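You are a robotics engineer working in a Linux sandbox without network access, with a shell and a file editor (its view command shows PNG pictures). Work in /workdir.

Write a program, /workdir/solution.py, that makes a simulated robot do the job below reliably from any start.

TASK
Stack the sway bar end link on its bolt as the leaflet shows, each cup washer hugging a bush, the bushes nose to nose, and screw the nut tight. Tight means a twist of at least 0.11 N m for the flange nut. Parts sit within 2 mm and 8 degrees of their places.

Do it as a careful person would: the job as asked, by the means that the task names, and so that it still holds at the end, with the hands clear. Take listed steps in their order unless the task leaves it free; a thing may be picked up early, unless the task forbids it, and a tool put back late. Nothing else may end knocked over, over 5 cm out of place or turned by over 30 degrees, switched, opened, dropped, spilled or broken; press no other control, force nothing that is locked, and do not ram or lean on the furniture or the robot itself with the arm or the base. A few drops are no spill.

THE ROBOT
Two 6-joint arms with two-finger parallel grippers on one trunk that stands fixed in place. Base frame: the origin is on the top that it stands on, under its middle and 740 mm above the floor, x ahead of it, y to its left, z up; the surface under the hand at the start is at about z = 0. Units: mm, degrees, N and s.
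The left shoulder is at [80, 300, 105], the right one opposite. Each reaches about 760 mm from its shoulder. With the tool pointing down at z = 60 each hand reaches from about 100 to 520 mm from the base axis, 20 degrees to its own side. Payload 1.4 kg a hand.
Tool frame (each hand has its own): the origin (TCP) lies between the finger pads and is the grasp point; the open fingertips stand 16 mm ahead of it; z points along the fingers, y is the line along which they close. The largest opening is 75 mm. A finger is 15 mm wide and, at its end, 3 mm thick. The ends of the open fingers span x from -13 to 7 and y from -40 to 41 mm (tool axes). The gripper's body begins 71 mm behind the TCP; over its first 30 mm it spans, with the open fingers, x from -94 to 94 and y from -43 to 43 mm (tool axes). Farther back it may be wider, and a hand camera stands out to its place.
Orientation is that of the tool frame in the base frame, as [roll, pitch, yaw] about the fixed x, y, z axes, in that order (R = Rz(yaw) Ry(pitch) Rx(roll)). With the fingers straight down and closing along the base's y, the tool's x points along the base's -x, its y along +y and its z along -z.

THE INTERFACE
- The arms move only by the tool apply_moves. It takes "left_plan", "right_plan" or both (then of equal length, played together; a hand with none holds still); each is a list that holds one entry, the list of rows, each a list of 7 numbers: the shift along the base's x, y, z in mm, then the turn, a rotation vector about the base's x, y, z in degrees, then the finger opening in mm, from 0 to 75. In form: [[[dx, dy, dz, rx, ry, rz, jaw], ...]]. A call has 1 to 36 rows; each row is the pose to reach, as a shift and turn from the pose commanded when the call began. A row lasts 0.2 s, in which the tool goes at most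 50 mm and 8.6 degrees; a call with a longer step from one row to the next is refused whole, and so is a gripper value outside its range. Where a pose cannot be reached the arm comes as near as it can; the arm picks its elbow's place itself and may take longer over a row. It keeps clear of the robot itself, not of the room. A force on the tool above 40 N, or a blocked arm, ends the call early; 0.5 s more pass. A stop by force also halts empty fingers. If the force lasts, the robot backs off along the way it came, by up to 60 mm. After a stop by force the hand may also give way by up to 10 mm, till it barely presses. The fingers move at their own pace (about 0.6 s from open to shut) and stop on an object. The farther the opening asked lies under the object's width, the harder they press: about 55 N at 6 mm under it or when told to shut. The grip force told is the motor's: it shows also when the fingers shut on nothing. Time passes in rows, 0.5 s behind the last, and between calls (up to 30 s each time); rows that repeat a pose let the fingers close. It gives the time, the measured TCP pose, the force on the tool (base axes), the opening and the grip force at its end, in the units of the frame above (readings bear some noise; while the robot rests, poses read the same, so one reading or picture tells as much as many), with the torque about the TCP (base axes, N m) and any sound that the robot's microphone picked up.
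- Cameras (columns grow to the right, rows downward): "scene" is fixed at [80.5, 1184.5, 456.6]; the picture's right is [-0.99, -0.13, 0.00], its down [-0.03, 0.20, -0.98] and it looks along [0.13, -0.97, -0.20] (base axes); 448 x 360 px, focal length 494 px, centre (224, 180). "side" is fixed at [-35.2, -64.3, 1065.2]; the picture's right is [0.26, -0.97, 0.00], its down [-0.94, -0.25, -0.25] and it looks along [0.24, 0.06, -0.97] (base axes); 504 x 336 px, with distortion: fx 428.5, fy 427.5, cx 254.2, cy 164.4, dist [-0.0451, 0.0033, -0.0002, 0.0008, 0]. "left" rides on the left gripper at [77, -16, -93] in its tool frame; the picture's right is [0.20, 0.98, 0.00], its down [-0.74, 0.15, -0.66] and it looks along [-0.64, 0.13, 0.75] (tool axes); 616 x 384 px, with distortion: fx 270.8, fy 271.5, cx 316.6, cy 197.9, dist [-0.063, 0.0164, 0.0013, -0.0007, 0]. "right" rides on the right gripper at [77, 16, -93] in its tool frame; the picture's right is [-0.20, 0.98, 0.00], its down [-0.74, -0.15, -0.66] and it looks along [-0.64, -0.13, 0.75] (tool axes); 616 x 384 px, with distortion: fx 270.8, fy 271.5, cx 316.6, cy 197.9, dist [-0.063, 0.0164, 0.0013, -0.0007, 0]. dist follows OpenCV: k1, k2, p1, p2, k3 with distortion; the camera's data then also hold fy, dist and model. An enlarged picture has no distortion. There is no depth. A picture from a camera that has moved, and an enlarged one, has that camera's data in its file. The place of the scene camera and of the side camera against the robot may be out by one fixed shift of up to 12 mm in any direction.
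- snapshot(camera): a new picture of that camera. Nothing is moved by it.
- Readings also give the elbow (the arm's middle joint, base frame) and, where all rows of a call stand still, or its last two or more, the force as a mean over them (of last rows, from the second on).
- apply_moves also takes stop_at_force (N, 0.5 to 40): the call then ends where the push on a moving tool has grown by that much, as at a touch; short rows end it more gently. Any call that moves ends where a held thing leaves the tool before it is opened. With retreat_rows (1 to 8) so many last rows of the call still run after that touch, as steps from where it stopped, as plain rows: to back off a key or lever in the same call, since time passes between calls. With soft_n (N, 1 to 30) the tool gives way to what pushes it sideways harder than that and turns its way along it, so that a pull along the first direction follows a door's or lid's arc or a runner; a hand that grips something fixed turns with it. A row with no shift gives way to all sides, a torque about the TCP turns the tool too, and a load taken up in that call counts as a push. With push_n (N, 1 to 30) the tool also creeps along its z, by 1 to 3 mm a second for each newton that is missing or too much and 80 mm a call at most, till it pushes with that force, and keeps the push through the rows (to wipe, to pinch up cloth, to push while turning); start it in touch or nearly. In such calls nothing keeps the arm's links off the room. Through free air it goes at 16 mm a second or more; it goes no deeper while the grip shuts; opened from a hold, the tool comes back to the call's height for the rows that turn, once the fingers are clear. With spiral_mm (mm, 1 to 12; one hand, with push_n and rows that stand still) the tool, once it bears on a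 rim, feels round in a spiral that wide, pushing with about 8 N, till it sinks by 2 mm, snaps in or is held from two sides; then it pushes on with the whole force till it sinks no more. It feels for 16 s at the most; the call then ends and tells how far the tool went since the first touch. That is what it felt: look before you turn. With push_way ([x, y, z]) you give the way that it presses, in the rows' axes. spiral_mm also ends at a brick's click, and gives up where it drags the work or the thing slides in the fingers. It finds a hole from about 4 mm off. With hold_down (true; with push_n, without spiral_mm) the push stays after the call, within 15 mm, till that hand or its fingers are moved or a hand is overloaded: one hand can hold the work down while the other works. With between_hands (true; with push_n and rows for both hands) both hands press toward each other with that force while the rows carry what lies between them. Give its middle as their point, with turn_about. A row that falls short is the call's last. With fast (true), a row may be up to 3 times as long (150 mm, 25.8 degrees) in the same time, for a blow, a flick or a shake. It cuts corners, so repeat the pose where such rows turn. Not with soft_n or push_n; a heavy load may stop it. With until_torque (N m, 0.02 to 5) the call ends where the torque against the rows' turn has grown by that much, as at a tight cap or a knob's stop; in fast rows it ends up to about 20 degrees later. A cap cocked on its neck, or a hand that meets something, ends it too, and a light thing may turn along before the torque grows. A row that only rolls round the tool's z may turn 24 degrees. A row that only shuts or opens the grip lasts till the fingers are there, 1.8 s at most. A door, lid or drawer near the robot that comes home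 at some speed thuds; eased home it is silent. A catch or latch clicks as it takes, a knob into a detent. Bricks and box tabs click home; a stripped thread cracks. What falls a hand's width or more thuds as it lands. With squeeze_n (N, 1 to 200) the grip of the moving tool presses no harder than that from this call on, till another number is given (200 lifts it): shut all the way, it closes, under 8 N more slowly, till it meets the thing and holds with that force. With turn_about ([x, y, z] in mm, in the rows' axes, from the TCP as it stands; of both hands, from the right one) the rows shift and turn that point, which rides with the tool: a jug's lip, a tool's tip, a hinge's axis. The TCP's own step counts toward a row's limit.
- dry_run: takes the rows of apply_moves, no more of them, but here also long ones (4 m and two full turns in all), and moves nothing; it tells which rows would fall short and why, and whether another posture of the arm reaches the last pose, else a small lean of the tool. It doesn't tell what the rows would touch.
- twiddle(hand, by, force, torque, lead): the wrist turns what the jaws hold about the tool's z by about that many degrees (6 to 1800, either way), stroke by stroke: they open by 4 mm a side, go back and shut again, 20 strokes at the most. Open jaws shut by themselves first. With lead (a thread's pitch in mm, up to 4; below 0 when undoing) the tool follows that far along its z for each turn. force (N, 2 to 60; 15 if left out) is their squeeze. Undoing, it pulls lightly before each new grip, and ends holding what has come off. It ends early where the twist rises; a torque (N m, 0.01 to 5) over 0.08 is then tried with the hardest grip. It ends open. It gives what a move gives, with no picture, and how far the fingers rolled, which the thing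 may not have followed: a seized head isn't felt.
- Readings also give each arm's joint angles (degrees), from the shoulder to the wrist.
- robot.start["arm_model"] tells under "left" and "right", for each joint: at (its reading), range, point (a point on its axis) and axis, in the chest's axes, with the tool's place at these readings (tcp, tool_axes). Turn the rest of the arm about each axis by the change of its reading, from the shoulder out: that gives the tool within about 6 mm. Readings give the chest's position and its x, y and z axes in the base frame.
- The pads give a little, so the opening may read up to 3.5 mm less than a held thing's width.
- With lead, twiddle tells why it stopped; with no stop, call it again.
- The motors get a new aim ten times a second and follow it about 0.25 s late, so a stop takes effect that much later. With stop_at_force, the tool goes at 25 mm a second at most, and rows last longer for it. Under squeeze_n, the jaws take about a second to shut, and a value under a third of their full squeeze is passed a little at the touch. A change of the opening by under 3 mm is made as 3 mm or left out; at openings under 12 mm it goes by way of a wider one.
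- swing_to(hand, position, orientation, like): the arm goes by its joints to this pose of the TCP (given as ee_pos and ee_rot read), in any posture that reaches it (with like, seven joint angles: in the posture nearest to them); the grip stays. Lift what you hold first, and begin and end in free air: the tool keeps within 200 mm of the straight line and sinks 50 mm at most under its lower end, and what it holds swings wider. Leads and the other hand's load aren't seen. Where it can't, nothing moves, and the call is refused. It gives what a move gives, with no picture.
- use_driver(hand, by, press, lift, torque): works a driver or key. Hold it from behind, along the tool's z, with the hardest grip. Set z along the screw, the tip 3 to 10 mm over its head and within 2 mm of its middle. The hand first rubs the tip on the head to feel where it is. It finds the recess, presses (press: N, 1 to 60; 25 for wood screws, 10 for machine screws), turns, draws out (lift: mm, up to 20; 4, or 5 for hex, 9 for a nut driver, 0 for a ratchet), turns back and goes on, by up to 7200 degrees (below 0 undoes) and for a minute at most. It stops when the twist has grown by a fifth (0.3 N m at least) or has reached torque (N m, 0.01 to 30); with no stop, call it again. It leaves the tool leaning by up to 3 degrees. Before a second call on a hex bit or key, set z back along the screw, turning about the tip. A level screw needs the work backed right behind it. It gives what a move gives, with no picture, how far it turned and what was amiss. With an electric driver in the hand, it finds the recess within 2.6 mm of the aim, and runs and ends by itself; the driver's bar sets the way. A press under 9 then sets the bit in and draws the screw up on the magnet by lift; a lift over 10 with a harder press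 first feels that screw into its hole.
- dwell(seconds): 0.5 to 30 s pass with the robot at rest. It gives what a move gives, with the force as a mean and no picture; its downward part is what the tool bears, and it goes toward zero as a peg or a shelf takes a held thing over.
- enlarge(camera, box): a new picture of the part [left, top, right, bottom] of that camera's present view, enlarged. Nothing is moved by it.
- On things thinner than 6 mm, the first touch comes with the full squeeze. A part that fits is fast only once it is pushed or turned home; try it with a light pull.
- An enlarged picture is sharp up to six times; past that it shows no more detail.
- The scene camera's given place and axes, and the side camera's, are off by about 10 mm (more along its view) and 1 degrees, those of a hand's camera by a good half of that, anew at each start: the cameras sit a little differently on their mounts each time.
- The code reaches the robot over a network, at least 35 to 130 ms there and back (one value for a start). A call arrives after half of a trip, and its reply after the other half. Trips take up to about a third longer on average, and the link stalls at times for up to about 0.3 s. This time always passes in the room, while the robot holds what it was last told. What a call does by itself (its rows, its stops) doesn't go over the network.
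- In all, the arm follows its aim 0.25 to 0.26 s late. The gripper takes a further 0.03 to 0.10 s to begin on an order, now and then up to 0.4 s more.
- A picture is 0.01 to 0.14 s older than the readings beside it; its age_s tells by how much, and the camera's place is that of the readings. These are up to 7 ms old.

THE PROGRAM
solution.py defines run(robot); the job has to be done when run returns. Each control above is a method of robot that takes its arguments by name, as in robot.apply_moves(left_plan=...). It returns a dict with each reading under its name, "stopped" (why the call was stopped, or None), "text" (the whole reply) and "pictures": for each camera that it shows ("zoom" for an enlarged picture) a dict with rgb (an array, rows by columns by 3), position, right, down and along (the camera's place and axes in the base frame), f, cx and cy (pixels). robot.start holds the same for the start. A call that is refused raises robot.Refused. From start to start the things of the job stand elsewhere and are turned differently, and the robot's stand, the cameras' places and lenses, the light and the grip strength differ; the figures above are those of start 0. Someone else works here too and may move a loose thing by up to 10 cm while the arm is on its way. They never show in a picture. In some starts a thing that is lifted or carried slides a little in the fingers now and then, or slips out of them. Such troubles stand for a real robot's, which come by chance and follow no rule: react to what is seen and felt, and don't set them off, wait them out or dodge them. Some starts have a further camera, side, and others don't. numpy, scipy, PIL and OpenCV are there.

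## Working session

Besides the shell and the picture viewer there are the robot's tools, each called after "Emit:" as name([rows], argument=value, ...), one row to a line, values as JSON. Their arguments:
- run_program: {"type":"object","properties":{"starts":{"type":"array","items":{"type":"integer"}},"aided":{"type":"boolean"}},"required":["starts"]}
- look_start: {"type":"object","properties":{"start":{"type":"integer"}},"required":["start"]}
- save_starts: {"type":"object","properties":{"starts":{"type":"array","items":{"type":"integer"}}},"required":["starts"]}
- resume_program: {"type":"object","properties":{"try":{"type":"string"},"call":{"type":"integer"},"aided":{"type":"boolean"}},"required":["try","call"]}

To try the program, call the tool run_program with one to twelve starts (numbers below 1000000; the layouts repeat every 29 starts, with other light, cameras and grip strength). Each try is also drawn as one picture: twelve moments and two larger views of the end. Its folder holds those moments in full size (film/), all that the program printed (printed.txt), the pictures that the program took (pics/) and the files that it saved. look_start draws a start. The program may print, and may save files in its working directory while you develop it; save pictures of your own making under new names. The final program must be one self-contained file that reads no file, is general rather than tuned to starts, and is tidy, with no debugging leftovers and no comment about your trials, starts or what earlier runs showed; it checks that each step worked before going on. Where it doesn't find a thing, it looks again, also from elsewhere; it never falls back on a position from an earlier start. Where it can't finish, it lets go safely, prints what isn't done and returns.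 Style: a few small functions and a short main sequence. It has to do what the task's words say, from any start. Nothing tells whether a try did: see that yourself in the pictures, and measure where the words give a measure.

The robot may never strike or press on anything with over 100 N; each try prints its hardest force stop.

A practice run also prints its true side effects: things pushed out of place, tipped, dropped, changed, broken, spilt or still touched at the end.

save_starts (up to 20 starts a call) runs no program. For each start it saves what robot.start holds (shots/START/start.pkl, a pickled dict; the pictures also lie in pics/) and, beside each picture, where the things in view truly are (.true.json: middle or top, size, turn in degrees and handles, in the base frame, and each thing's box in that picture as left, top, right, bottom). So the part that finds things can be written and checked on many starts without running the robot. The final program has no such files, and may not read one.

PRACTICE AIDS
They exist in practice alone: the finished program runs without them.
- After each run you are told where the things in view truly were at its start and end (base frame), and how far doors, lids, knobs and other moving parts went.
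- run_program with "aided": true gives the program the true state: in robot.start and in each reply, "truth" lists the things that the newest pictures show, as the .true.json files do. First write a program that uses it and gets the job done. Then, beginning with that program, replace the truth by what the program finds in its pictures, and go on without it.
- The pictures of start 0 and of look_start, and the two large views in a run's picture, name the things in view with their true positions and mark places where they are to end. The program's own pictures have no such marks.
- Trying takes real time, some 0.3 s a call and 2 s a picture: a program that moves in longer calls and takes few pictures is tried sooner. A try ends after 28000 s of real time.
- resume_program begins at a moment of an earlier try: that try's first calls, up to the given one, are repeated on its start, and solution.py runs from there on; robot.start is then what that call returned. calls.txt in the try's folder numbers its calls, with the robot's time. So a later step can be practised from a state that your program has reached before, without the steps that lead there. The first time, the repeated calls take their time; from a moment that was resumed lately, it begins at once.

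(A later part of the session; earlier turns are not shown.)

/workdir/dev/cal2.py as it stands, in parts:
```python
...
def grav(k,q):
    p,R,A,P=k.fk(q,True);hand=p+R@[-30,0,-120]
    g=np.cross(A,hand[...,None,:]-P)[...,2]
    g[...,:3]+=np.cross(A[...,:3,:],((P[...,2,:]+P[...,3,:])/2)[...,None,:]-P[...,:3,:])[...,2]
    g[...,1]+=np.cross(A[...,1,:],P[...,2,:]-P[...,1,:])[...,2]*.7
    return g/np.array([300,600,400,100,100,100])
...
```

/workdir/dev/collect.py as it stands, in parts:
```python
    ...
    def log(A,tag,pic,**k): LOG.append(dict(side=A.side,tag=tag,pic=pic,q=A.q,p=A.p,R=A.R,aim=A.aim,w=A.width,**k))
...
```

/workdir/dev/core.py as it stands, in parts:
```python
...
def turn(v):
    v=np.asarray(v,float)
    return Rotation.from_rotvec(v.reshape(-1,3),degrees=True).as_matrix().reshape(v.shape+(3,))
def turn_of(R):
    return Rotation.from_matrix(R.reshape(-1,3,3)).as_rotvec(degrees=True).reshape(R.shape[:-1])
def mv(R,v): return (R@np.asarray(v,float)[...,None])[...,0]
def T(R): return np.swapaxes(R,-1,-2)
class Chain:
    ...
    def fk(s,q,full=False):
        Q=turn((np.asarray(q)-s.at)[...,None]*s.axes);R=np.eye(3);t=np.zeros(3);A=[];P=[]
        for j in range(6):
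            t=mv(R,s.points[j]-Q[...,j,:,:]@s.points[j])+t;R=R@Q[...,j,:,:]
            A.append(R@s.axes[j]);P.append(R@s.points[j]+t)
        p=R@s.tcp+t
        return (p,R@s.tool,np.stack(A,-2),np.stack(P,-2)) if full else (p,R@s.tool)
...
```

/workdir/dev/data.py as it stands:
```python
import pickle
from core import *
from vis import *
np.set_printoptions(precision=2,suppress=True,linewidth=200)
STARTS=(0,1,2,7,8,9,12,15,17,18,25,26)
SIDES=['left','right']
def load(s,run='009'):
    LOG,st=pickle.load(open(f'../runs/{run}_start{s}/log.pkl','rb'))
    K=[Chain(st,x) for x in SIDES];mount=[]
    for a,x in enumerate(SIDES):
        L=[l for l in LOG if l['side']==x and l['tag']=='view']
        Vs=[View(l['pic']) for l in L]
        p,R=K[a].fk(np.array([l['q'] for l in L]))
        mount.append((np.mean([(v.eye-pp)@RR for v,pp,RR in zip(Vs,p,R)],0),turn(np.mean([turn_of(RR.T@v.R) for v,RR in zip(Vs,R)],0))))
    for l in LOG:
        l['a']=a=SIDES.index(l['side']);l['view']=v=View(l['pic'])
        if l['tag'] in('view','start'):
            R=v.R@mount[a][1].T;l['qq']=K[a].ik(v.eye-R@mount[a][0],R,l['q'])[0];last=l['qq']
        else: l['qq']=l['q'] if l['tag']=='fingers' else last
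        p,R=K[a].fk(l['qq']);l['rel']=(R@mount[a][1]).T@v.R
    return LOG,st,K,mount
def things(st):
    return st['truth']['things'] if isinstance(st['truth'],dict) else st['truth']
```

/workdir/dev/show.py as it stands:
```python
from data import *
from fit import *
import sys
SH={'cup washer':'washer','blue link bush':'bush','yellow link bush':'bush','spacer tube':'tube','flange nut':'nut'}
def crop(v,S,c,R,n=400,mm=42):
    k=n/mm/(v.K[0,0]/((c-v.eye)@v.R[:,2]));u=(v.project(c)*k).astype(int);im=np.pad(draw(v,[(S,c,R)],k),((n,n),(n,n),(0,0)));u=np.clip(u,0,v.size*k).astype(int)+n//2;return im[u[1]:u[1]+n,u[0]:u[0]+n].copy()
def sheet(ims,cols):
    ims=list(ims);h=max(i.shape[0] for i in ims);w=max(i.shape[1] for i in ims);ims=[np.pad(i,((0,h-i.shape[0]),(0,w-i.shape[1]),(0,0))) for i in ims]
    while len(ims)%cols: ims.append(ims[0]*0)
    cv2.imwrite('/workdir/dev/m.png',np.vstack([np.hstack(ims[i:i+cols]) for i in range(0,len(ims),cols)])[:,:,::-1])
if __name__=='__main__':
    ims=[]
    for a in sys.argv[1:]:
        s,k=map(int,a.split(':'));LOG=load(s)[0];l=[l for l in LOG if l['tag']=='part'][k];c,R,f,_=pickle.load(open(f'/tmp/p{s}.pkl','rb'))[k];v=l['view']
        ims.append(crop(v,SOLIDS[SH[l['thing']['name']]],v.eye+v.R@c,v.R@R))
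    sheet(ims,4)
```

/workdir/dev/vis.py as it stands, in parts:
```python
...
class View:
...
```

View /workdir/dev/m.png

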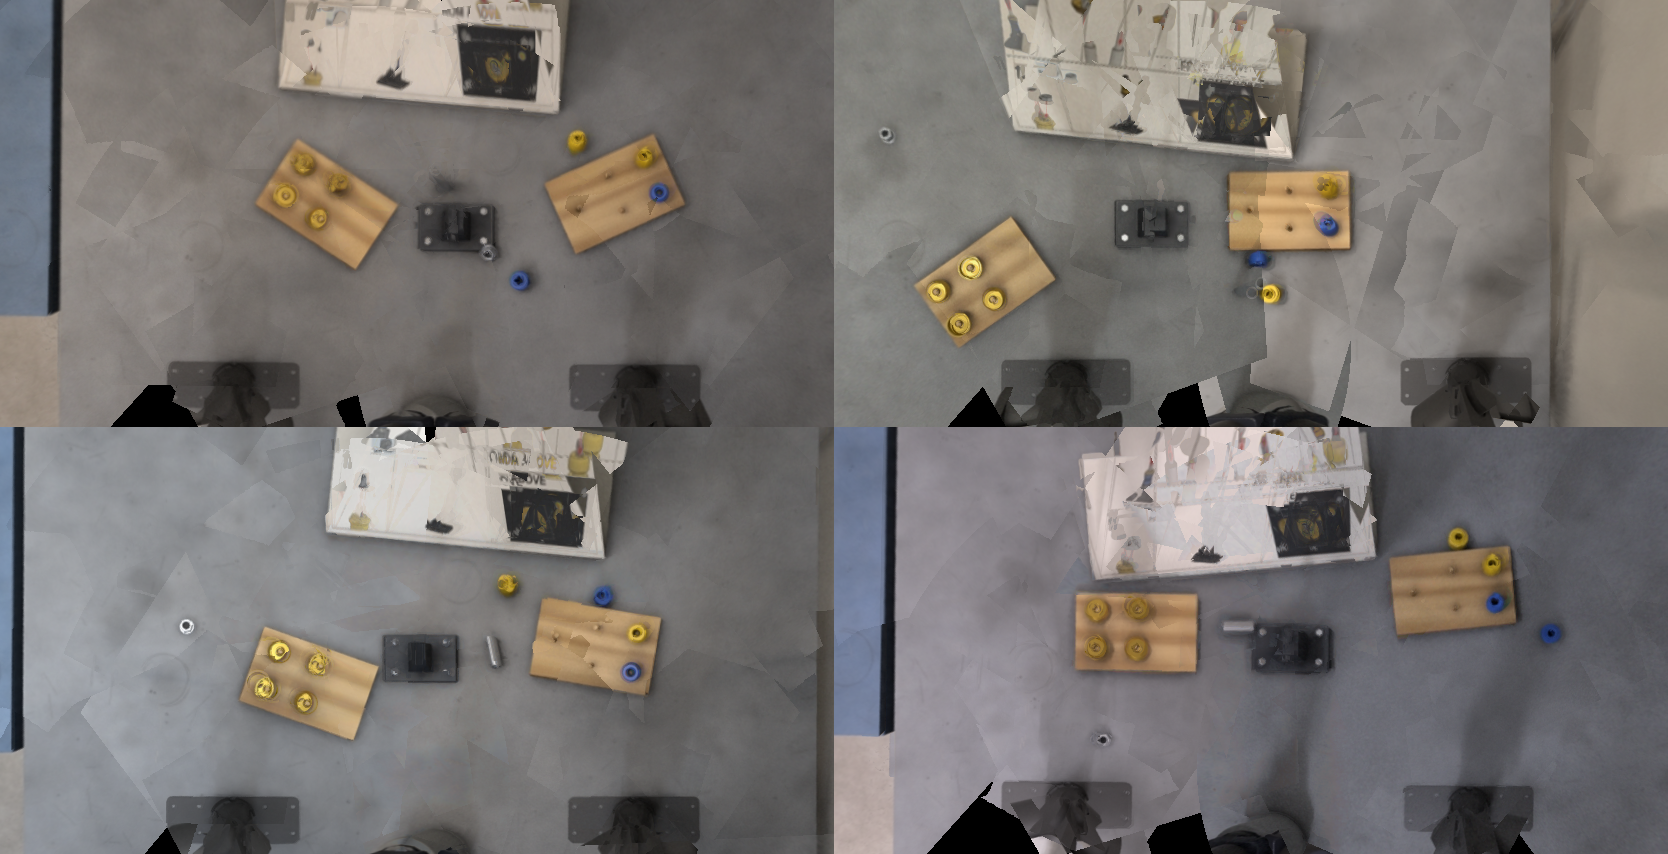

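```bash
cd /workdir/dev && python - <<'E'
from show import *
D=pickle.load(open('cal0.pkl','rb'));print([(t,z,s[0]) for t,z,s,p in D if z])
ims=[]
for t,z,s,p in D:
    if z and t not in('wdown','wup','ydown','bup','tube','nut','ylie'): ims.append(View(p).rgb)
print(len(ims));sheet(ims[:6],3)
E
```

```text
[('wdown', 4, 'l'), ('wdown', 4, 'l'), ('wup', 4, 'l'), ('wup', 4, 'l'), ('nut', 4, 'l'), ('nut', 4, 'l'), ('ylie', 4, 'l'), ('ydown', 4, 'r'), ('ydown', 4, 'r'), ('bup', 4, 'r'), ('bup', 4, 'r'), ('tube', 4, 'r'), ('tube', 4, 'r'), ('tip', 4, 'l'), ('base', 3, 'l'), ('tip', 4, 'r'), ('base', 3, 'r')]
4
```

View /workdir/dev/m.png

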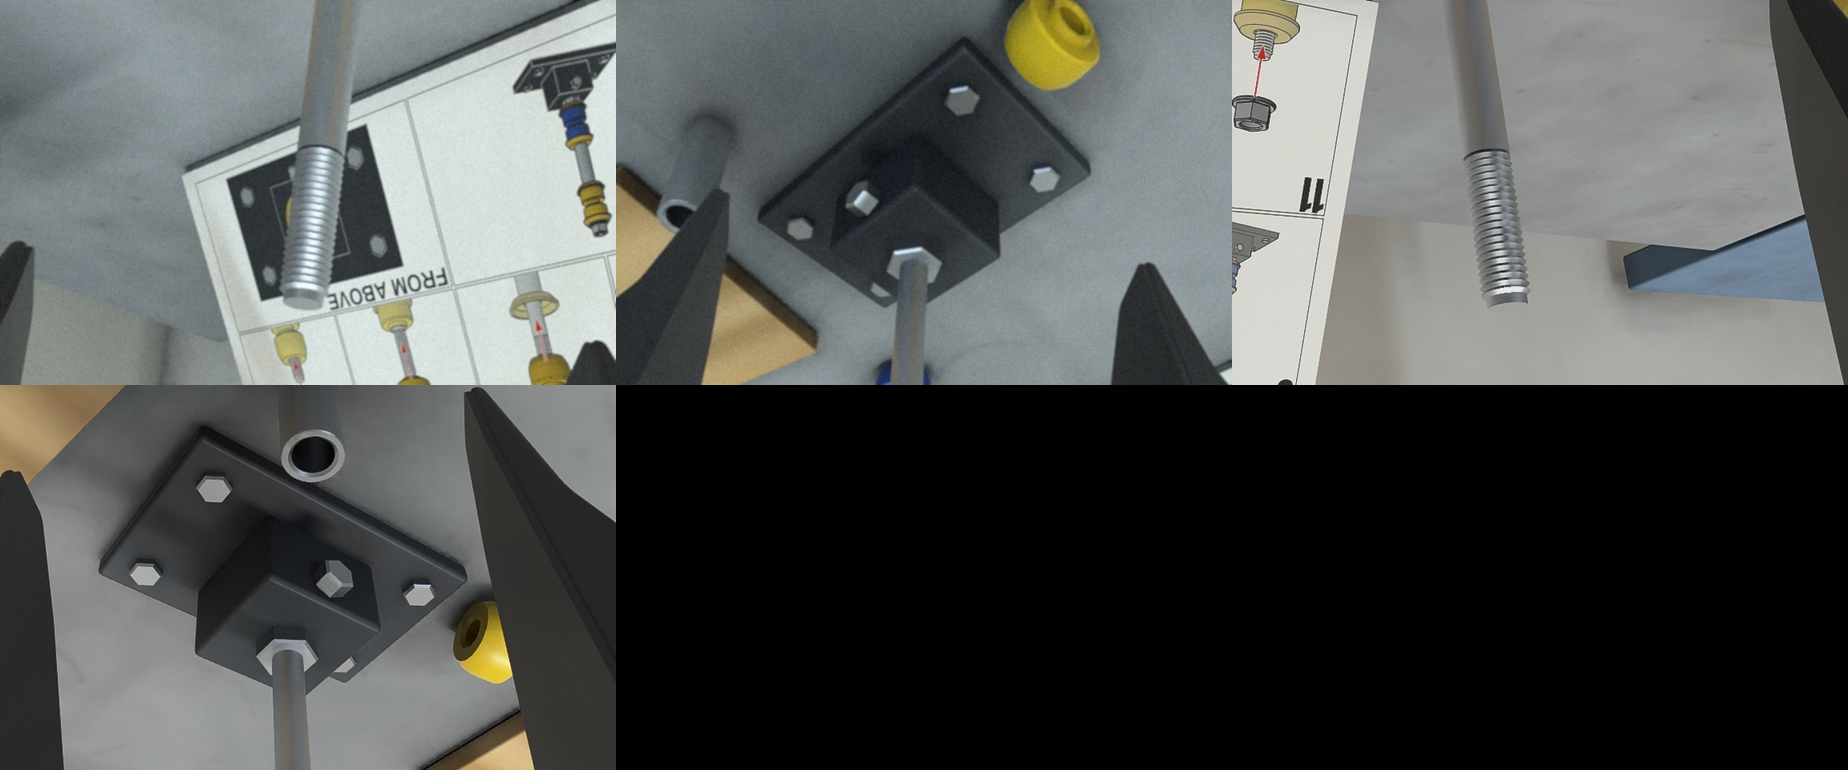

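```bash
cd /workdir/dev && python - <<'E'
from data import *
from cal2 import grav
D=pickle.load(open('/tmp/D.pkl','rb'))
for s in (0,2,7,9,17,25):
  d=D[s]
  for a in(0,1):
    q=d['q'][a*12:a*12+12];aim=d['aim'][a*12:a*12+12];e=(aim-q)[1:];dq=np.diff(aim,axis=0);g=grav(d['K'][a],q)[1:];o=[]
    for j in range(6):
        m=np.abs(dq[:,j])>3;A=np.c_[np.sign(dq[m,j]),np.ones(m.sum())];x=np.linalg.lstsq(A,e[m,j])[0];o.append(f"{x[0]:5.2f}{x[1]:+5.2f}~{(e[m,j]-A@x).std():.2f}")
    print(s,a,' | '.join(o))
print(np.c_[dq,e])
E
cat ../runs/008_start0/solution.py | tail -40
```

```text
0 0  0.46+0.05~0.35 |  0.39-0.13~0.26 |  0.51+0.20~0.40 |  0.65+0.12~0.32 |  0.35+0.03~0.29 |  0.20+0.08~0.44
0 1  0.38-0.09~0.31 |  0.44-0.11~0.20 |  0.75+0.06~0.24 |  0.78-0.00~0.30 |  0.47-0.01~0.22 |  0.19-0.05~0.33
2 0  0.20+0.11~0.16 |  0.32+0.03~0.24 |  0.52-0.10~0.20 |  0.60+0.16~0.06 |  0.49-0.00~0.21 |  0.41+0.04~0.25
2 1  0.41-0.25~0.24 |  0.55-0.07~0.37 |  0.97+0.03~0.37 |  0.78+0.16~0.50 |  0.46-0.13~0.21 |  0.24-0.22~0.28
7 0  0.22+0.02~0.28 |  0.23-0.04~0.18 |  0.50+0.08~0.25 |  0.15+0.05~0.55 |  0.30+0.05~0.30 |  0.21+0.03~0.45
7 1  0.17-0.08~0.29 |  0.27+0.03~0.18 |  0.62-0.08~0.31 |  0.74+0.06~0.10 |  0.44-0.05~0.23 |  0.38-0.09~0.28
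9 0  0.28-0.12~0.25 |  0.42-0.03~0.28 |  0.67+0.09~0.33 |  0.71+0.13~0.28 |  0.51-0.07~0.23 |  0.37-0.12~0.23
9 1  0.30-0.14~0.31 |  0.29-0.14~0.31 |  0.36+0.18~0.35 |  0.41+0.04~0.52 |  0.54+0.02~0.26 |  0.44-0.09~0.46
17 0  0.40-0.02~0.37 |  0.32-0.20~0.33 |  0.81+0.27~0.42 |  0.65-0.09~0.59 |  0.67+0.08~0.18 |  0.43+0.04~0.37
17 1  0.23-0.04~0.31 |  0.40-0.04~0.43 |  0.64+0.00~0.43 |  0.56+0.19~0.29 |  0.56-0.03~0.21 |  0.43-0.10~0.42
25 0  0.31+0.15~0.26 |  0.27-0.05~0.23 |  0.36+0.12~0.34 |  0.62+0.00~0.52 |  0.31+0.03~0.22 |  0.42+0.08~0.33
25 1  0.20+0.14~0.26 |  0.33-0.19~0.26 |  0.52+0.06~0.29 |  0.37-0.07~0.20 |  0.54+0.00~0.22 |  0.32+0.17~0.30
[[ -0.   -10.    15.     0.   -20.    35.    -0.14  -0.44   0.52  -0.78  -0.7    0.1 ]
 [ 30.    -0.     0.    -0.    -0.   -15.     0.06  -0.16  -0.16   0.71  -0.48  -0.41]
 [ 35.    10.   -15.     2.    15.   -35.     0.69   0.04  -0.54   0.84   0.74  -0.04]
 [ -5.    20.    -5.   -32.   -20.   -55.    -0.32   0.42  -0.77  -0.31  -0.73  -0.21]
 [-40.   -25.    35.   -25.     5.   -65.    -0.25  -0.38   0.51  -0.84   0.5   -0.09]
 [-25.    -5.   -35.    50.    -0.    10.     0.09  -0.15  -0.88   0.32   0.6    1.  ]
 [ 45.    15.    15.     0.    75.   -40.     0.38   0.31   0.44   0.13   0.5   -0.24]
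 [ 35.   -25.    10.     5.   -15.   -10.     0.62  -0.59   0.88   0.3   -0.47   0.07]
 [ 25.    10.   -10.     3.   -25.    90.    -0.09  -0.14   0.2    0.29  -0.75  -0.01]
 [-15.    20.   -40.    -3.   -10.    45.     0.24   0.05  -0.28  -0.71  -0.01   0.89]
 [ 25.    -5.    35.   -20.    45.    25.     0.34  -1.07   0.53  -0.17   0.43   0.49]]
    def ik(s,p,R,q=None):
        if q is None:
            q=s.q0.copy(); q[:]=[0,25,76,79,90,0]
            az=np.degrees(np.arctan2(p[1]-s.pt[0][1],p[0]-s.pt[0][0])); q[0]=az*s.ax[0][2]
        q=q.copy()
        for i in range(40):
            pp,RR,J=s.fk(q,True)
            e=np.r_[p-pp,200*Rot.from_matrix(R@RR.T).as_rotvec()]
            if np.linalg.norm(e)<.01:break
            J[3:]*=200
            d=np.linalg.solve(J.T@J+25*np.eye(6),J.T@e)
            q+=np.degrees(d*min(1,.5/np.abs(d).max()))
        return q,np.linalg.norm(e)
np.set_printoptions(precision=2,suppress=True,linewidth=200)
def run(robot):
    L=Arm(robot,'left');k=Kin(robot.start,'left')
    out=open('fr.txt','w')
    def P(*a): print(*a,file=out)
    L.go([300,300,200],ori(0,20));L.go([400,400,205],ori(16,22))
    qc0=k.ik(L.cp,L.cR,L.q)[0];p0,R0=k.fk(qc0)
    rng=np.random.default_rng(1)
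    def jgo(qs):
        rows=[]
        for q in qs:
            p,Q=k.fk(q);rows.append([*(p-L.cp),*Rot.from_matrix(Q@L.cR.T).as_rotvec(degrees=True),75])
        L.rows(rows)
    D=np.array([.3,.8,.6,.6,.6,.5])
    schemes={'alt1':[a*(-1)**i for i,a in enumerate(np.linspace(4,.5,12))]+[0],
      'alt2':[a*(-1)**(i//2) for i,a in enumerate(np.linspace(2.5,.5,16))]+[0],
      'ramp':[3,3,3,2,1,0,0],'step':[2.5,2.5,2.5,0,0],'slow':[3,3,3,2.5,2,1.5,1,.5,0]}
    for n,s in schemes.items():
        E=[];Q=[]
        for t in range(7):
            tp=p0+rng.uniform(-2,2,3);q=k.ik(tp,R0,qc0)[0]
            jgo([q+D*a*np.array([1,-1,1,1,1,1]) for a in s]);E.append(L.p-tp);Q.append(k.ik(L.p,L.R,q)[0]-q)
        P(n,np.mean(E,0),np.std(E,0),np.mean(Q,0),np.std(Q,0))
    E=[]
    for t in range(7):
        tp=p0+rng.uniform(-2,2,3);L.go(tp+[0,0,20],R0);L.go(tp,R0,step=5);E.append(L.p-tp)
    P('vert',np.mean(E,0),np.std(E,0))
```

```bash
cd /workdir/dev && python - <<'E'
from data import *
LOG,st,K,mount=load(0)
for a in (0,1):
    p,R,A,P=K[a].fk(np.array([0,0,90,0,90,0.]),True);print(p,R.ravel());print(np.c_[P,A])
p,R,A,P=K[0].fk(np.array([0,25,76,79,90,0.]),True);print(p,'\n',np.c_[P,(P-p)@R])
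# overlay of a sphere model on the scene picture
import json
from PIL import Image
E
cat design.py | head -50
```

```text
[565.46 299.86 384.98] [-0. -0.  1. -0.  1.  0. -1. -0. -0.]
[[ 60.1  299.9   64.1    0.     0.    -1.  ]
 [ 80.1  299.87 105.     0.     1.     0.  ]
 [ 80.06 299.83 369.04   0.     1.     0.  ]
 [325.09 299.89 429.08   0.     1.     0.  ]
 [399.19 299.92 468.56   0.    -0.     1.  ]
 [434.4  299.92 429.04  -1.    -0.     0.  ]]
[ 565.4  -300.11  385.02] [-0.  0.  1. -0.  1. -0. -1. -0. -0.]
[[  60.1  -300.1    64.1     0.      0.      1.  ]
 [  80.1  -300.08  105.      0.      1.     -0.  ]
 [  80.03 -300.12  369.05    0.      1.     -0.  ]
 [ 325.1  -300.11  429.04    0.      1.     -0.  ]
 [ 399.09 -300.15  468.51    0.     -0.     -1.  ]
 [ 434.43 -300.08  429.05    1.     -0.      0.  ]]
[399.54 299.87 116.13] 
 [[  60.1   299.9    64.1   339.44    0.05   52.05]
 [  80.1   299.87  105.    319.44    0.02   11.15]
 [ 191.65  299.83  344.32  207.9    -0.   -228.17]
 [ 443.64  299.88  356.5   -44.09    0.04 -240.37]
 [ 483.12  299.92  282.41  -83.58    0.06 -166.28]
 [ 443.6   299.92  247.2   -44.05    0.06 -131.06]]
import pickle
from core import *
np.set_printoptions(precision=2,suppress=True,linewidth=200)
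st=pickle.load(open('../shots/0/start.pkl','rb'));K=Chain(st,'left')
m=np.array([77,-16,-93.]);M=turn(turn_of(np.array([[.2,.98,0],[-.74,.15,-.66],[-.64,.13,.75]]).T))
rng=np.random.default_rng(0)
Q=np.round(rng.uniform([-50,-60,30,20,35,-110],[85,40,120,84,145,110],(400000,6))/5)*5
p,R,A,P=K.fk(Q,True)
hand=np.array([[0,0,16],[88,-16,-115],[-97,40,-45],[-97,-40,-45],[-110,0,-170],[5,45,-60],[5,-45,-60]])
H=p[:,None]+hand@T(R);eye=p+R@m
rad=np.hypot(H[...,0]-60,H[...,1]-300)
ok=(H[...,2].min(1)>222)&(p[:,2]<380)&((H[...,0]-np.maximum(0,H[...,2]-285)*3).max(1)<440)&(rad.min(1)>120)&(H[...,1].min(1)>20)&(H[...,0].min(1)>110)
Q=Q[ok][:5000];print(ok.sum())
def cam(Q,y=np.zeros(12)):
    p,R=K.fk(Q+y[:6]);return p+R@(m+y[6:9]),R@turn(y[9:])@M
def see(c,Rc,X):
    x=(X[None]-c[:,None])@Rc;uv=x[...,:2]/np.maximum(x[...,2:],1)*271+[316,198];u,v=uv[...,0],uv[...,1]
    return uv,(u>15)&(u<600)&(v>12)&(v<290)&(np.abs(u-316)>(v-145)*.75)
gx,gy=np.meshgrid(np.arange(110,520,20),np.arange(0,610,20));G=np.stack([gx,gy,0*gx+10],-1).reshape(-1,3);G=G[np.hypot(G[:,0]-60,G[:,1]-300)>100]
c,Rc=cam(Q);uv,vis=see(c,Rc,G);d=G[None]-c[:,None];dist=np.linalg.norm(d,axis=2)
qual=vis*np.clip((620-dist)/200,0,1)*np.clip((-d[...,2]/dist-.45)/.25,0,1)
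pick=[]
for it in range(18):
    if len(pick)==6: pick.pop(0)
    cov=qual[pick].sum(0);pick.append(np.argmax(np.exp(-cov*1.2).sum()-np.exp(-(cov+qual)*1.2).sum(1)))
print(np.percentile(qual[pick].sum(0),[0,5,25,50]))
# information design
work=np.array([[40,20,55,78,90,0],[0,20,120,20,90,0],[50,30,100,30,90,40],[-30,0,130,30,90,0],[45,15,60,80,110,50],[45,15,60,80,70,-50.]])
def tcp(y):
    c,Rc=cam(work,y);c0,R0=cam(work);return np.c_[c+mv(Rc,[0,0,120]),3*turn_of(Rc@T(R0))].ravel()
W=np.array([(tcp(e*.01)-tcp(e*0))/.01 for e in np.eye(12)]).T
infos=[]
for ly in (-100,50,250):
    X=np.array([[490+z*.36,ly+y,z] for y in (-170,0,170) for z in (40,200)]+[[300,ly*.7+y,10] for y in(-40,)])
    uv,vis=see(c,Rc,X);dist=np.linalg.norm(X[None]-c[:,None],axis=2);vis=vis&(dist<600)
    J=np.zeros(uv.shape+(12+X.size,))
    for j,e in enumerate(np.eye(12)): J[...,j]=(see(*cam(Q,e*.01),X)[0]-uv)/.01
    for k in range(len(X)):
        for j in range(3): J[:,k,:,12+3*k+j]=(see(c,Rc,X[k:k+1]+np.eye(3)[j]*.01)[0][:,0]-uv[:,k])/.01
    J=(J*vis[...,None,None]).reshape(len(Q),-1,J.shape[-1])/.4;infos.append(T(J)@J)
pr=np.diag(1/np.array([.3,1,1,1,1.5,2,1,1,1,.4,.4,.4]+[300]*X.size)**2)
ex=[]
for it in range(14):
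    if len(ex)==6: ex.pop(0)
    cost=sum(np.einsum('ij,njk,ik->n',W,np.linalg.inv(pr+I[pick+ex].sum(0)+I)[:,:12,:12],W) for I in infos);cost[ex]=1e9;ex.append(cost.argmin())
print(np.sqrt(cost.min()/18))
for i in sorted(pick+ex,key=lambda i:Q[i][0]): print(i in pick,Q[i].astype(int).tolist(),K.fk(Q[i])[0].round(),c[i].round(),Rc[i][:,2])
```

```bash
cd /workdir/dev && cat > body.py <<'E'
from core import *
FINGER=np.array([(x,z,r) for z,r,xs in ((14.5,1.5,(-4,0,4.5)),(6,2.7,(-10,-3,3.5)),(-4,4,(-18,-8,2)),(-15,5.5,(-28,-14,1)),(-29,7,(-43,-22,-1)),(-48,11,(-86,-60,-32,-5))) for x in xs])
WRIST=np.array([(x,y,-75,22) for x in (-80,-48,-16) for y in (-25,25)]+[(-44,0,-122,38),(-48,0,-165,40),(-80,0,-166,34),(-44,0,-203,38),(-44,0,-240,42),(72,0,-112,34),(25,0,-120,24)],float)
def hand(jaw):
    x,z,r=FINGER.T
    return np.vstack([np.c_[x,s*(jaw/2+r),z,r] for s in (-1,1)]+[WRIST])
def balls(k,q,jaw):
    p,R,A,P=k.fk(q,True);h=hand(jaw);t=np.linspace(0,1,6)[1:,None]
    links=[P[...,j,None,:]*(1-t)+P[...,j+1,None,:]*t for j in (1,2)]
    return np.concatenate([p[...,None,:]+h[:,:3]@T(R)]+links,-2),np.r_[h[:,3],[40]*10]
E
cat > design2.py <<'E'
import pickle
from body import *
from cal2 import grav
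np.set_printoptions(precision=2,suppress=True,linewidth=200)
st=pickle.load(open('../shots/0/start.pkl','rb'));K=Chain(st,'left')
m=np.array([77,-16,-93.]);M=turn(turn_of(np.array([[.2,.98,0],[-.74,.15,-.66],[-.64,.13,.75]]).T))
rng=np.random.default_rng(0)
Q=np.round(rng.uniform([-20,-45,30,10,35,-110],[85,40,125,84,145,110],(120000,6))/5)*5;Q[:,3]=np.minimum(Q[:,3],82)
B,r=balls(K,Q,75);p,R=K.fk(Q);n=len(r)-10;H=B[:,:n];rh=r[:n]
own=(np.linalg.norm(H[:,38:,None]-B[:,None,n:n+4],axis=-1)-rh[38:,None]-40).min((1,2))
ok=((H[...,2]-rh).min(1)>220)&(p[:,2]<400)&((H[...,0]+rh-np.maximum(0,H[...,2]-rh-285)*3).max(1)<440)&(own>30)&((B[...,1]-r).min(1)>20)&((B[...,1]+r).max(1)<445)&(H[...,0].min(1)>110)&((B[...,0]-r).min(1)>-110)
Q=Q[ok][:3000];print(ok.sum());G0=grav(K,Q)
work=np.array([[40,20,55,78,90,0],[0,20,120,20,90,0],[50,30,100,30,90,40],[-30,0,130,30,90,0],[45,15,60,80,110,50],[45,15,60,80,70,-50.],[30,40,100,20,120,80]]);GW=grav(K,work)
def cam(Q,g,y=np.zeros(24)):
    p,R=K.fk(Q+y[:6]+y[12:18]*g);Rb=turn(y[21:24]);return (p+R@(m+y[6:9])-K.points[0])@Rb.T+K.points[0]+y[18:21],Rb@R@turn(y[9:12])@M
def see(c,Rc,X):
    x=(X[None]-c[:,None])@Rc;uv=x[...,:2]/np.maximum(x[...,2:],1)*271+[316,198];u,v=uv[...,0],uv[...,1];d=np.abs(u-316)
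    return uv,(u>15)&(u<600)&(v>12)&(v<290)&((v<140)|(d<50)|(d>90+(v-140)*1.1))
gx,gy=np.meshgrid(np.arange(110,560,20),np.arange(-40,640,20));G=np.stack([gx,gy,0*gx+10],-1).reshape(-1,3);G=G[np.hypot(G[:,0]-60,G[:,1]-300)>100]
c,Rc=cam(Q,G0);uv,vis=see(c,Rc,G);d=G[None]-c[:,None];dist=np.linalg.norm(d,axis=2)
qual=vis*np.clip((680-dist)/200,0,1)*np.clip((-d[...,2]/dist-.5)/.2,0,1)
pick=[]
for it in range(24):
    if len(pick)==7: pick.pop(0)
    cov=qual[pick].sum(0);sc=np.exp(-cov*.8).sum()-np.exp(-(cov+qual)*.8).sum(1)
    for i in pick: sc[np.linalg.norm(c-c[i],axis=1)<50]=0
    pick.append(np.argmax(sc))
print(np.percentile(qual[pick].sum(0),[0,5,25,50]))
def tcp(y):
    c,Rc=cam(work,GW,y);c0,R0=cam(work,GW);t=c+mv(Rc,[0,0,120]);return np.c_[t-t.mean(0),3*turn_of(Rc@T(R0))].ravel()
W=np.array([(tcp(e*.01)-tcp(e*0))/.01 for e in np.eye(24)]).T
infos=[]
for ly in (-180,50,250):
    X=np.array([[490+z*.36,ly+y,z] for y in (-170,0,170) for z in (40,200)]+[[300,ly*.7+y,10] for y in(-40,)])
    uv,vis=see(c,Rc,X);dist=np.linalg.norm(X[None]-c[:,None],axis=2);vis=vis&(dist<650)
    J=np.zeros(uv.shape+(24+X.size,))
    for j,e in enumerate(np.eye(24)): J[...,j]=(see(*cam(Q,G0,e*.01),X)[0]-uv)/.01
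    for k in range(len(X)):
        for j in range(3): J[:,k,:,24+3*k+j]=(see(c,Rc,X[k:k+1]+np.eye(3)[j]*.01)[0][:,0]-uv[:,k])/.01
    J=(J*vis[...,None,None]).reshape(len(Q),-1,J.shape[-1])/.4;infos.append(T(J)@J)
pr=np.diag(1/np.array([.5,.5,.7,2,1.5,2.5,1,1,1,.3,.3,.3,.001,.3,.6,.3,.5,.4,10,4,4,.2,.4,.1]+[300]*X.size)**2)
ex=[]
for it in range(16):
    if len(ex)==7: ex.pop(0)
    cost=sum(np.einsum('ij,njk,ik->n',W,np.linalg.inv(pr+I[pick+ex].sum(0)+I)[:,:24,:24],W,optimize=True) for I in infos);cost[ex+pick]=1e9;ex.append(cost.argmin())
print(np.sqrt(cost.min()/21))
idx=pick+ex;order=list(rng.permutation(idx));home=np.array([0,-15,90,80,90,0])
def length(o): return np.abs(np.diff(np.vstack([home,Q[o],home]),axis=0)).max(1).sum()
for it in range(20000):
    i,j=sorted(rng.integers(0,len(order)+1,2));o=order[:i]+order[i:j][::-1]+order[j:]
    if length(o)<length(order)+20*(1-it/15000): order=o
print(length(order))
for i in order: print(i in pick,Q[i].astype(int).tolist(),K.fk(Q[i])[0].round(),c[i].round(),Rc[i][:,2])
S=np.vstack([home,Q[order],home]);t=np.linspace(0,1,20)[:,None,None];B,r=balls(K,(S[:-1]*(1-t)+S[1:]*t),75);H=B[...,:n,:]
print((H[...,2]-rh).min((0,2)).round(),(H[...,0]+rh-np.maximum(0,H[...,2]-rh-285)*3).max((0,2)).round(),(B[...,1]-r).min((0,2)).round(),(B[...,1]+r).max((0,2)).round(),sep='\n')
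print(Q[order].astype(int).tolist())
E
time python design2.py
```

```text
6023
[0.8 1.  2.  3. ]
3.0026511304638883
760.0
True [30, -15, 85, 75, 80, 90] [278.  91. 312.] [207.  63. 407.] [ 0.58  0.25 -0.77]
True [20, -20, 100, 70, 75, 110] [300. 124. 268.] [270.  92. 382.] [ 0.25  0.28 -0.93]
False [15, 0, 90, 65, 45, 110] [358.  68. 288.] [352.  89. 408.] [ 0.04 -0.15 -0.99]
True [-15, -25, 100, 82, 75, 110] [305. 280. 265.] [311. 239. 380.] [-0.07  0.34 -0.94]
False [50, -20, 90, 70, 115, 35] [265. 129. 290.] [144. 131. 301.] [ 1.   -0.02 -0.08]
False [40, -15, 110, 25, 135, -50] [405. 195. 290.] [295. 246. 287.] [ 0.9  -0.44  0.03]
True [5, -25, 100, 80, 120, -65] [266. 400. 278.] [177. 416. 360.] [ 0.73 -0.15 -0.67]
True [10, -30, 105, 80, 135, -100] [267. 414. 312.] [213. 413. 421.] [ 0.44 -0.01 -0.9 ]
True [20, -10, 95, 70, 135, -110] [388. 337. 305.] [346. 341. 420.] [ 0.34 -0.04 -0.94]
True [60, -20, 95, 80, 115, -110] [279. 136. 293.] [287. 185. 404.] [-0.08 -0.41 -0.91]
False [10, 30, 30, 65, 50, -110] [569. 134. 390.] [579. 253. 411.] [-0.1  -0.98 -0.17]
False [0, -20, 115, 30, 40, -90] [415. 201. 268.] [405. 322. 256.] [ 0.07 -0.99  0.11]
False [-15, -25, 105, 60, 65, -25] [323. 315. 242.] [205. 341. 252.] [ 0.98 -0.21 -0.06]
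False [25, -25, 90, 80, 70, -25] [232. 176. 285.] [154. 267. 308.] [ 0.65 -0.74 -0.17]
[228. 238. 235. 235. 230. 246. 240. 242. 252. 252. 265. 228. 219. 226. 228.]
[331. 351. 424. 424. 346. 410. 410. 300. 391. 391. 385. 469. 448. 354. 329.]
[ 47.  47.  52.  52.  76.  56.  62. 186. 133.  58.   8.  92. 171. 109. 109.]
[364. 365. 364. 404. 404. 394. 442. 443. 439. 401. 401. 398. 412. 409. 379.]
[[30, -15, 85, 75, 80, 90], [20, -20, 100, 70, 75, 110], [15, 0, 90, 65, 45, 110], [-15, -25, 100, 82, 75, 110], [50, -20, 90, 70, 115, 35], [40, -15, 110, 25, 135, -50], [5, -25, 100, 80, 120, -65], [10, -30, 105, 80, 135, -100], [20, -10, 95, 70, 135, -110], [60, -20, 95, 80, 115, -110], [10, 30, 30, 65, 50, -110], [0, -20, 115, 30, 40, -90], [-15, -25, 105, 60, 65, -25], [25, -25, 90, 80, 70, -25]]
real	0m9.036s
user	0m13.150s
sys	0m0.954s
```

```bash
cd /workdir && ls runs/009_start0/pics | head -14; rm -rf runs/003* runs/004* runs/007*; python - <<'E'
import pickle,numpy as np
from PIL import Image
LOG,st=pickle.load(open('runs/009_start0/log.pkl','rb'))
l=[l for l in LOG if l['tag']=='view'][0];print({k:v for k,v in l['pic'].items() if k!='rgb'})
import glob
for f in sorted(glob.glob('runs/009_start0/pics/*.png'))[:9]:
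    a=np.array(Image.open(f).convert('RGB'));print(f,a.shape,a.shape==l['pic']['rgb'].shape and (a==l['pic']['rgb']).all())
E
```

```text
000_left.json
000_left.png
000_right.json
000_right.png
000_scene.json
000_scene.png
000_side.json
000_side.png
005_zoom.json
005_zoom.png
007_zoom.json
007_zoom.png
009_left.json
009_left.png
{'position': array([288.9, 319.4, 362.6]), 'right': array([-0.8057, -0.3796, -0.4547]), 'down': array([-0.581 ,  0.6559,  0.4819]), 'along': array([ 0.1153,  0.6525, -0.749 ]), 'f': 270.8, 'cx': 316.6, 'cy': 197.9, 'fy': 271.5, 'dist': array([-0.063 ,  0.0164,  0.0013, -0.0007,  0.    ]), 'model': 'radial', 'age_s': 0.053}
runs/009_start0/pics/000_left.png (384, 616, 3) False
runs/009_start0/pics/000_right.png (384, 616, 3) False
runs/009_start0/pics/000_scene.png (360, 448, 3) False
runs/009_start0/pics/000_side.png (336, 504, 3) False
runs/009_start0/pics/005_zoom.png (385, 616, 3) False
runs/009_start0/pics/007_zoom.png (385, 616, 3) False
runs/009_start0/pics/009_left.png (384, 616, 3) True
runs/009_start0/pics/012_left.png (384, 616, 3) False
runs/009_start0/pics/013_zoom.png (385, 616, 3) False
```

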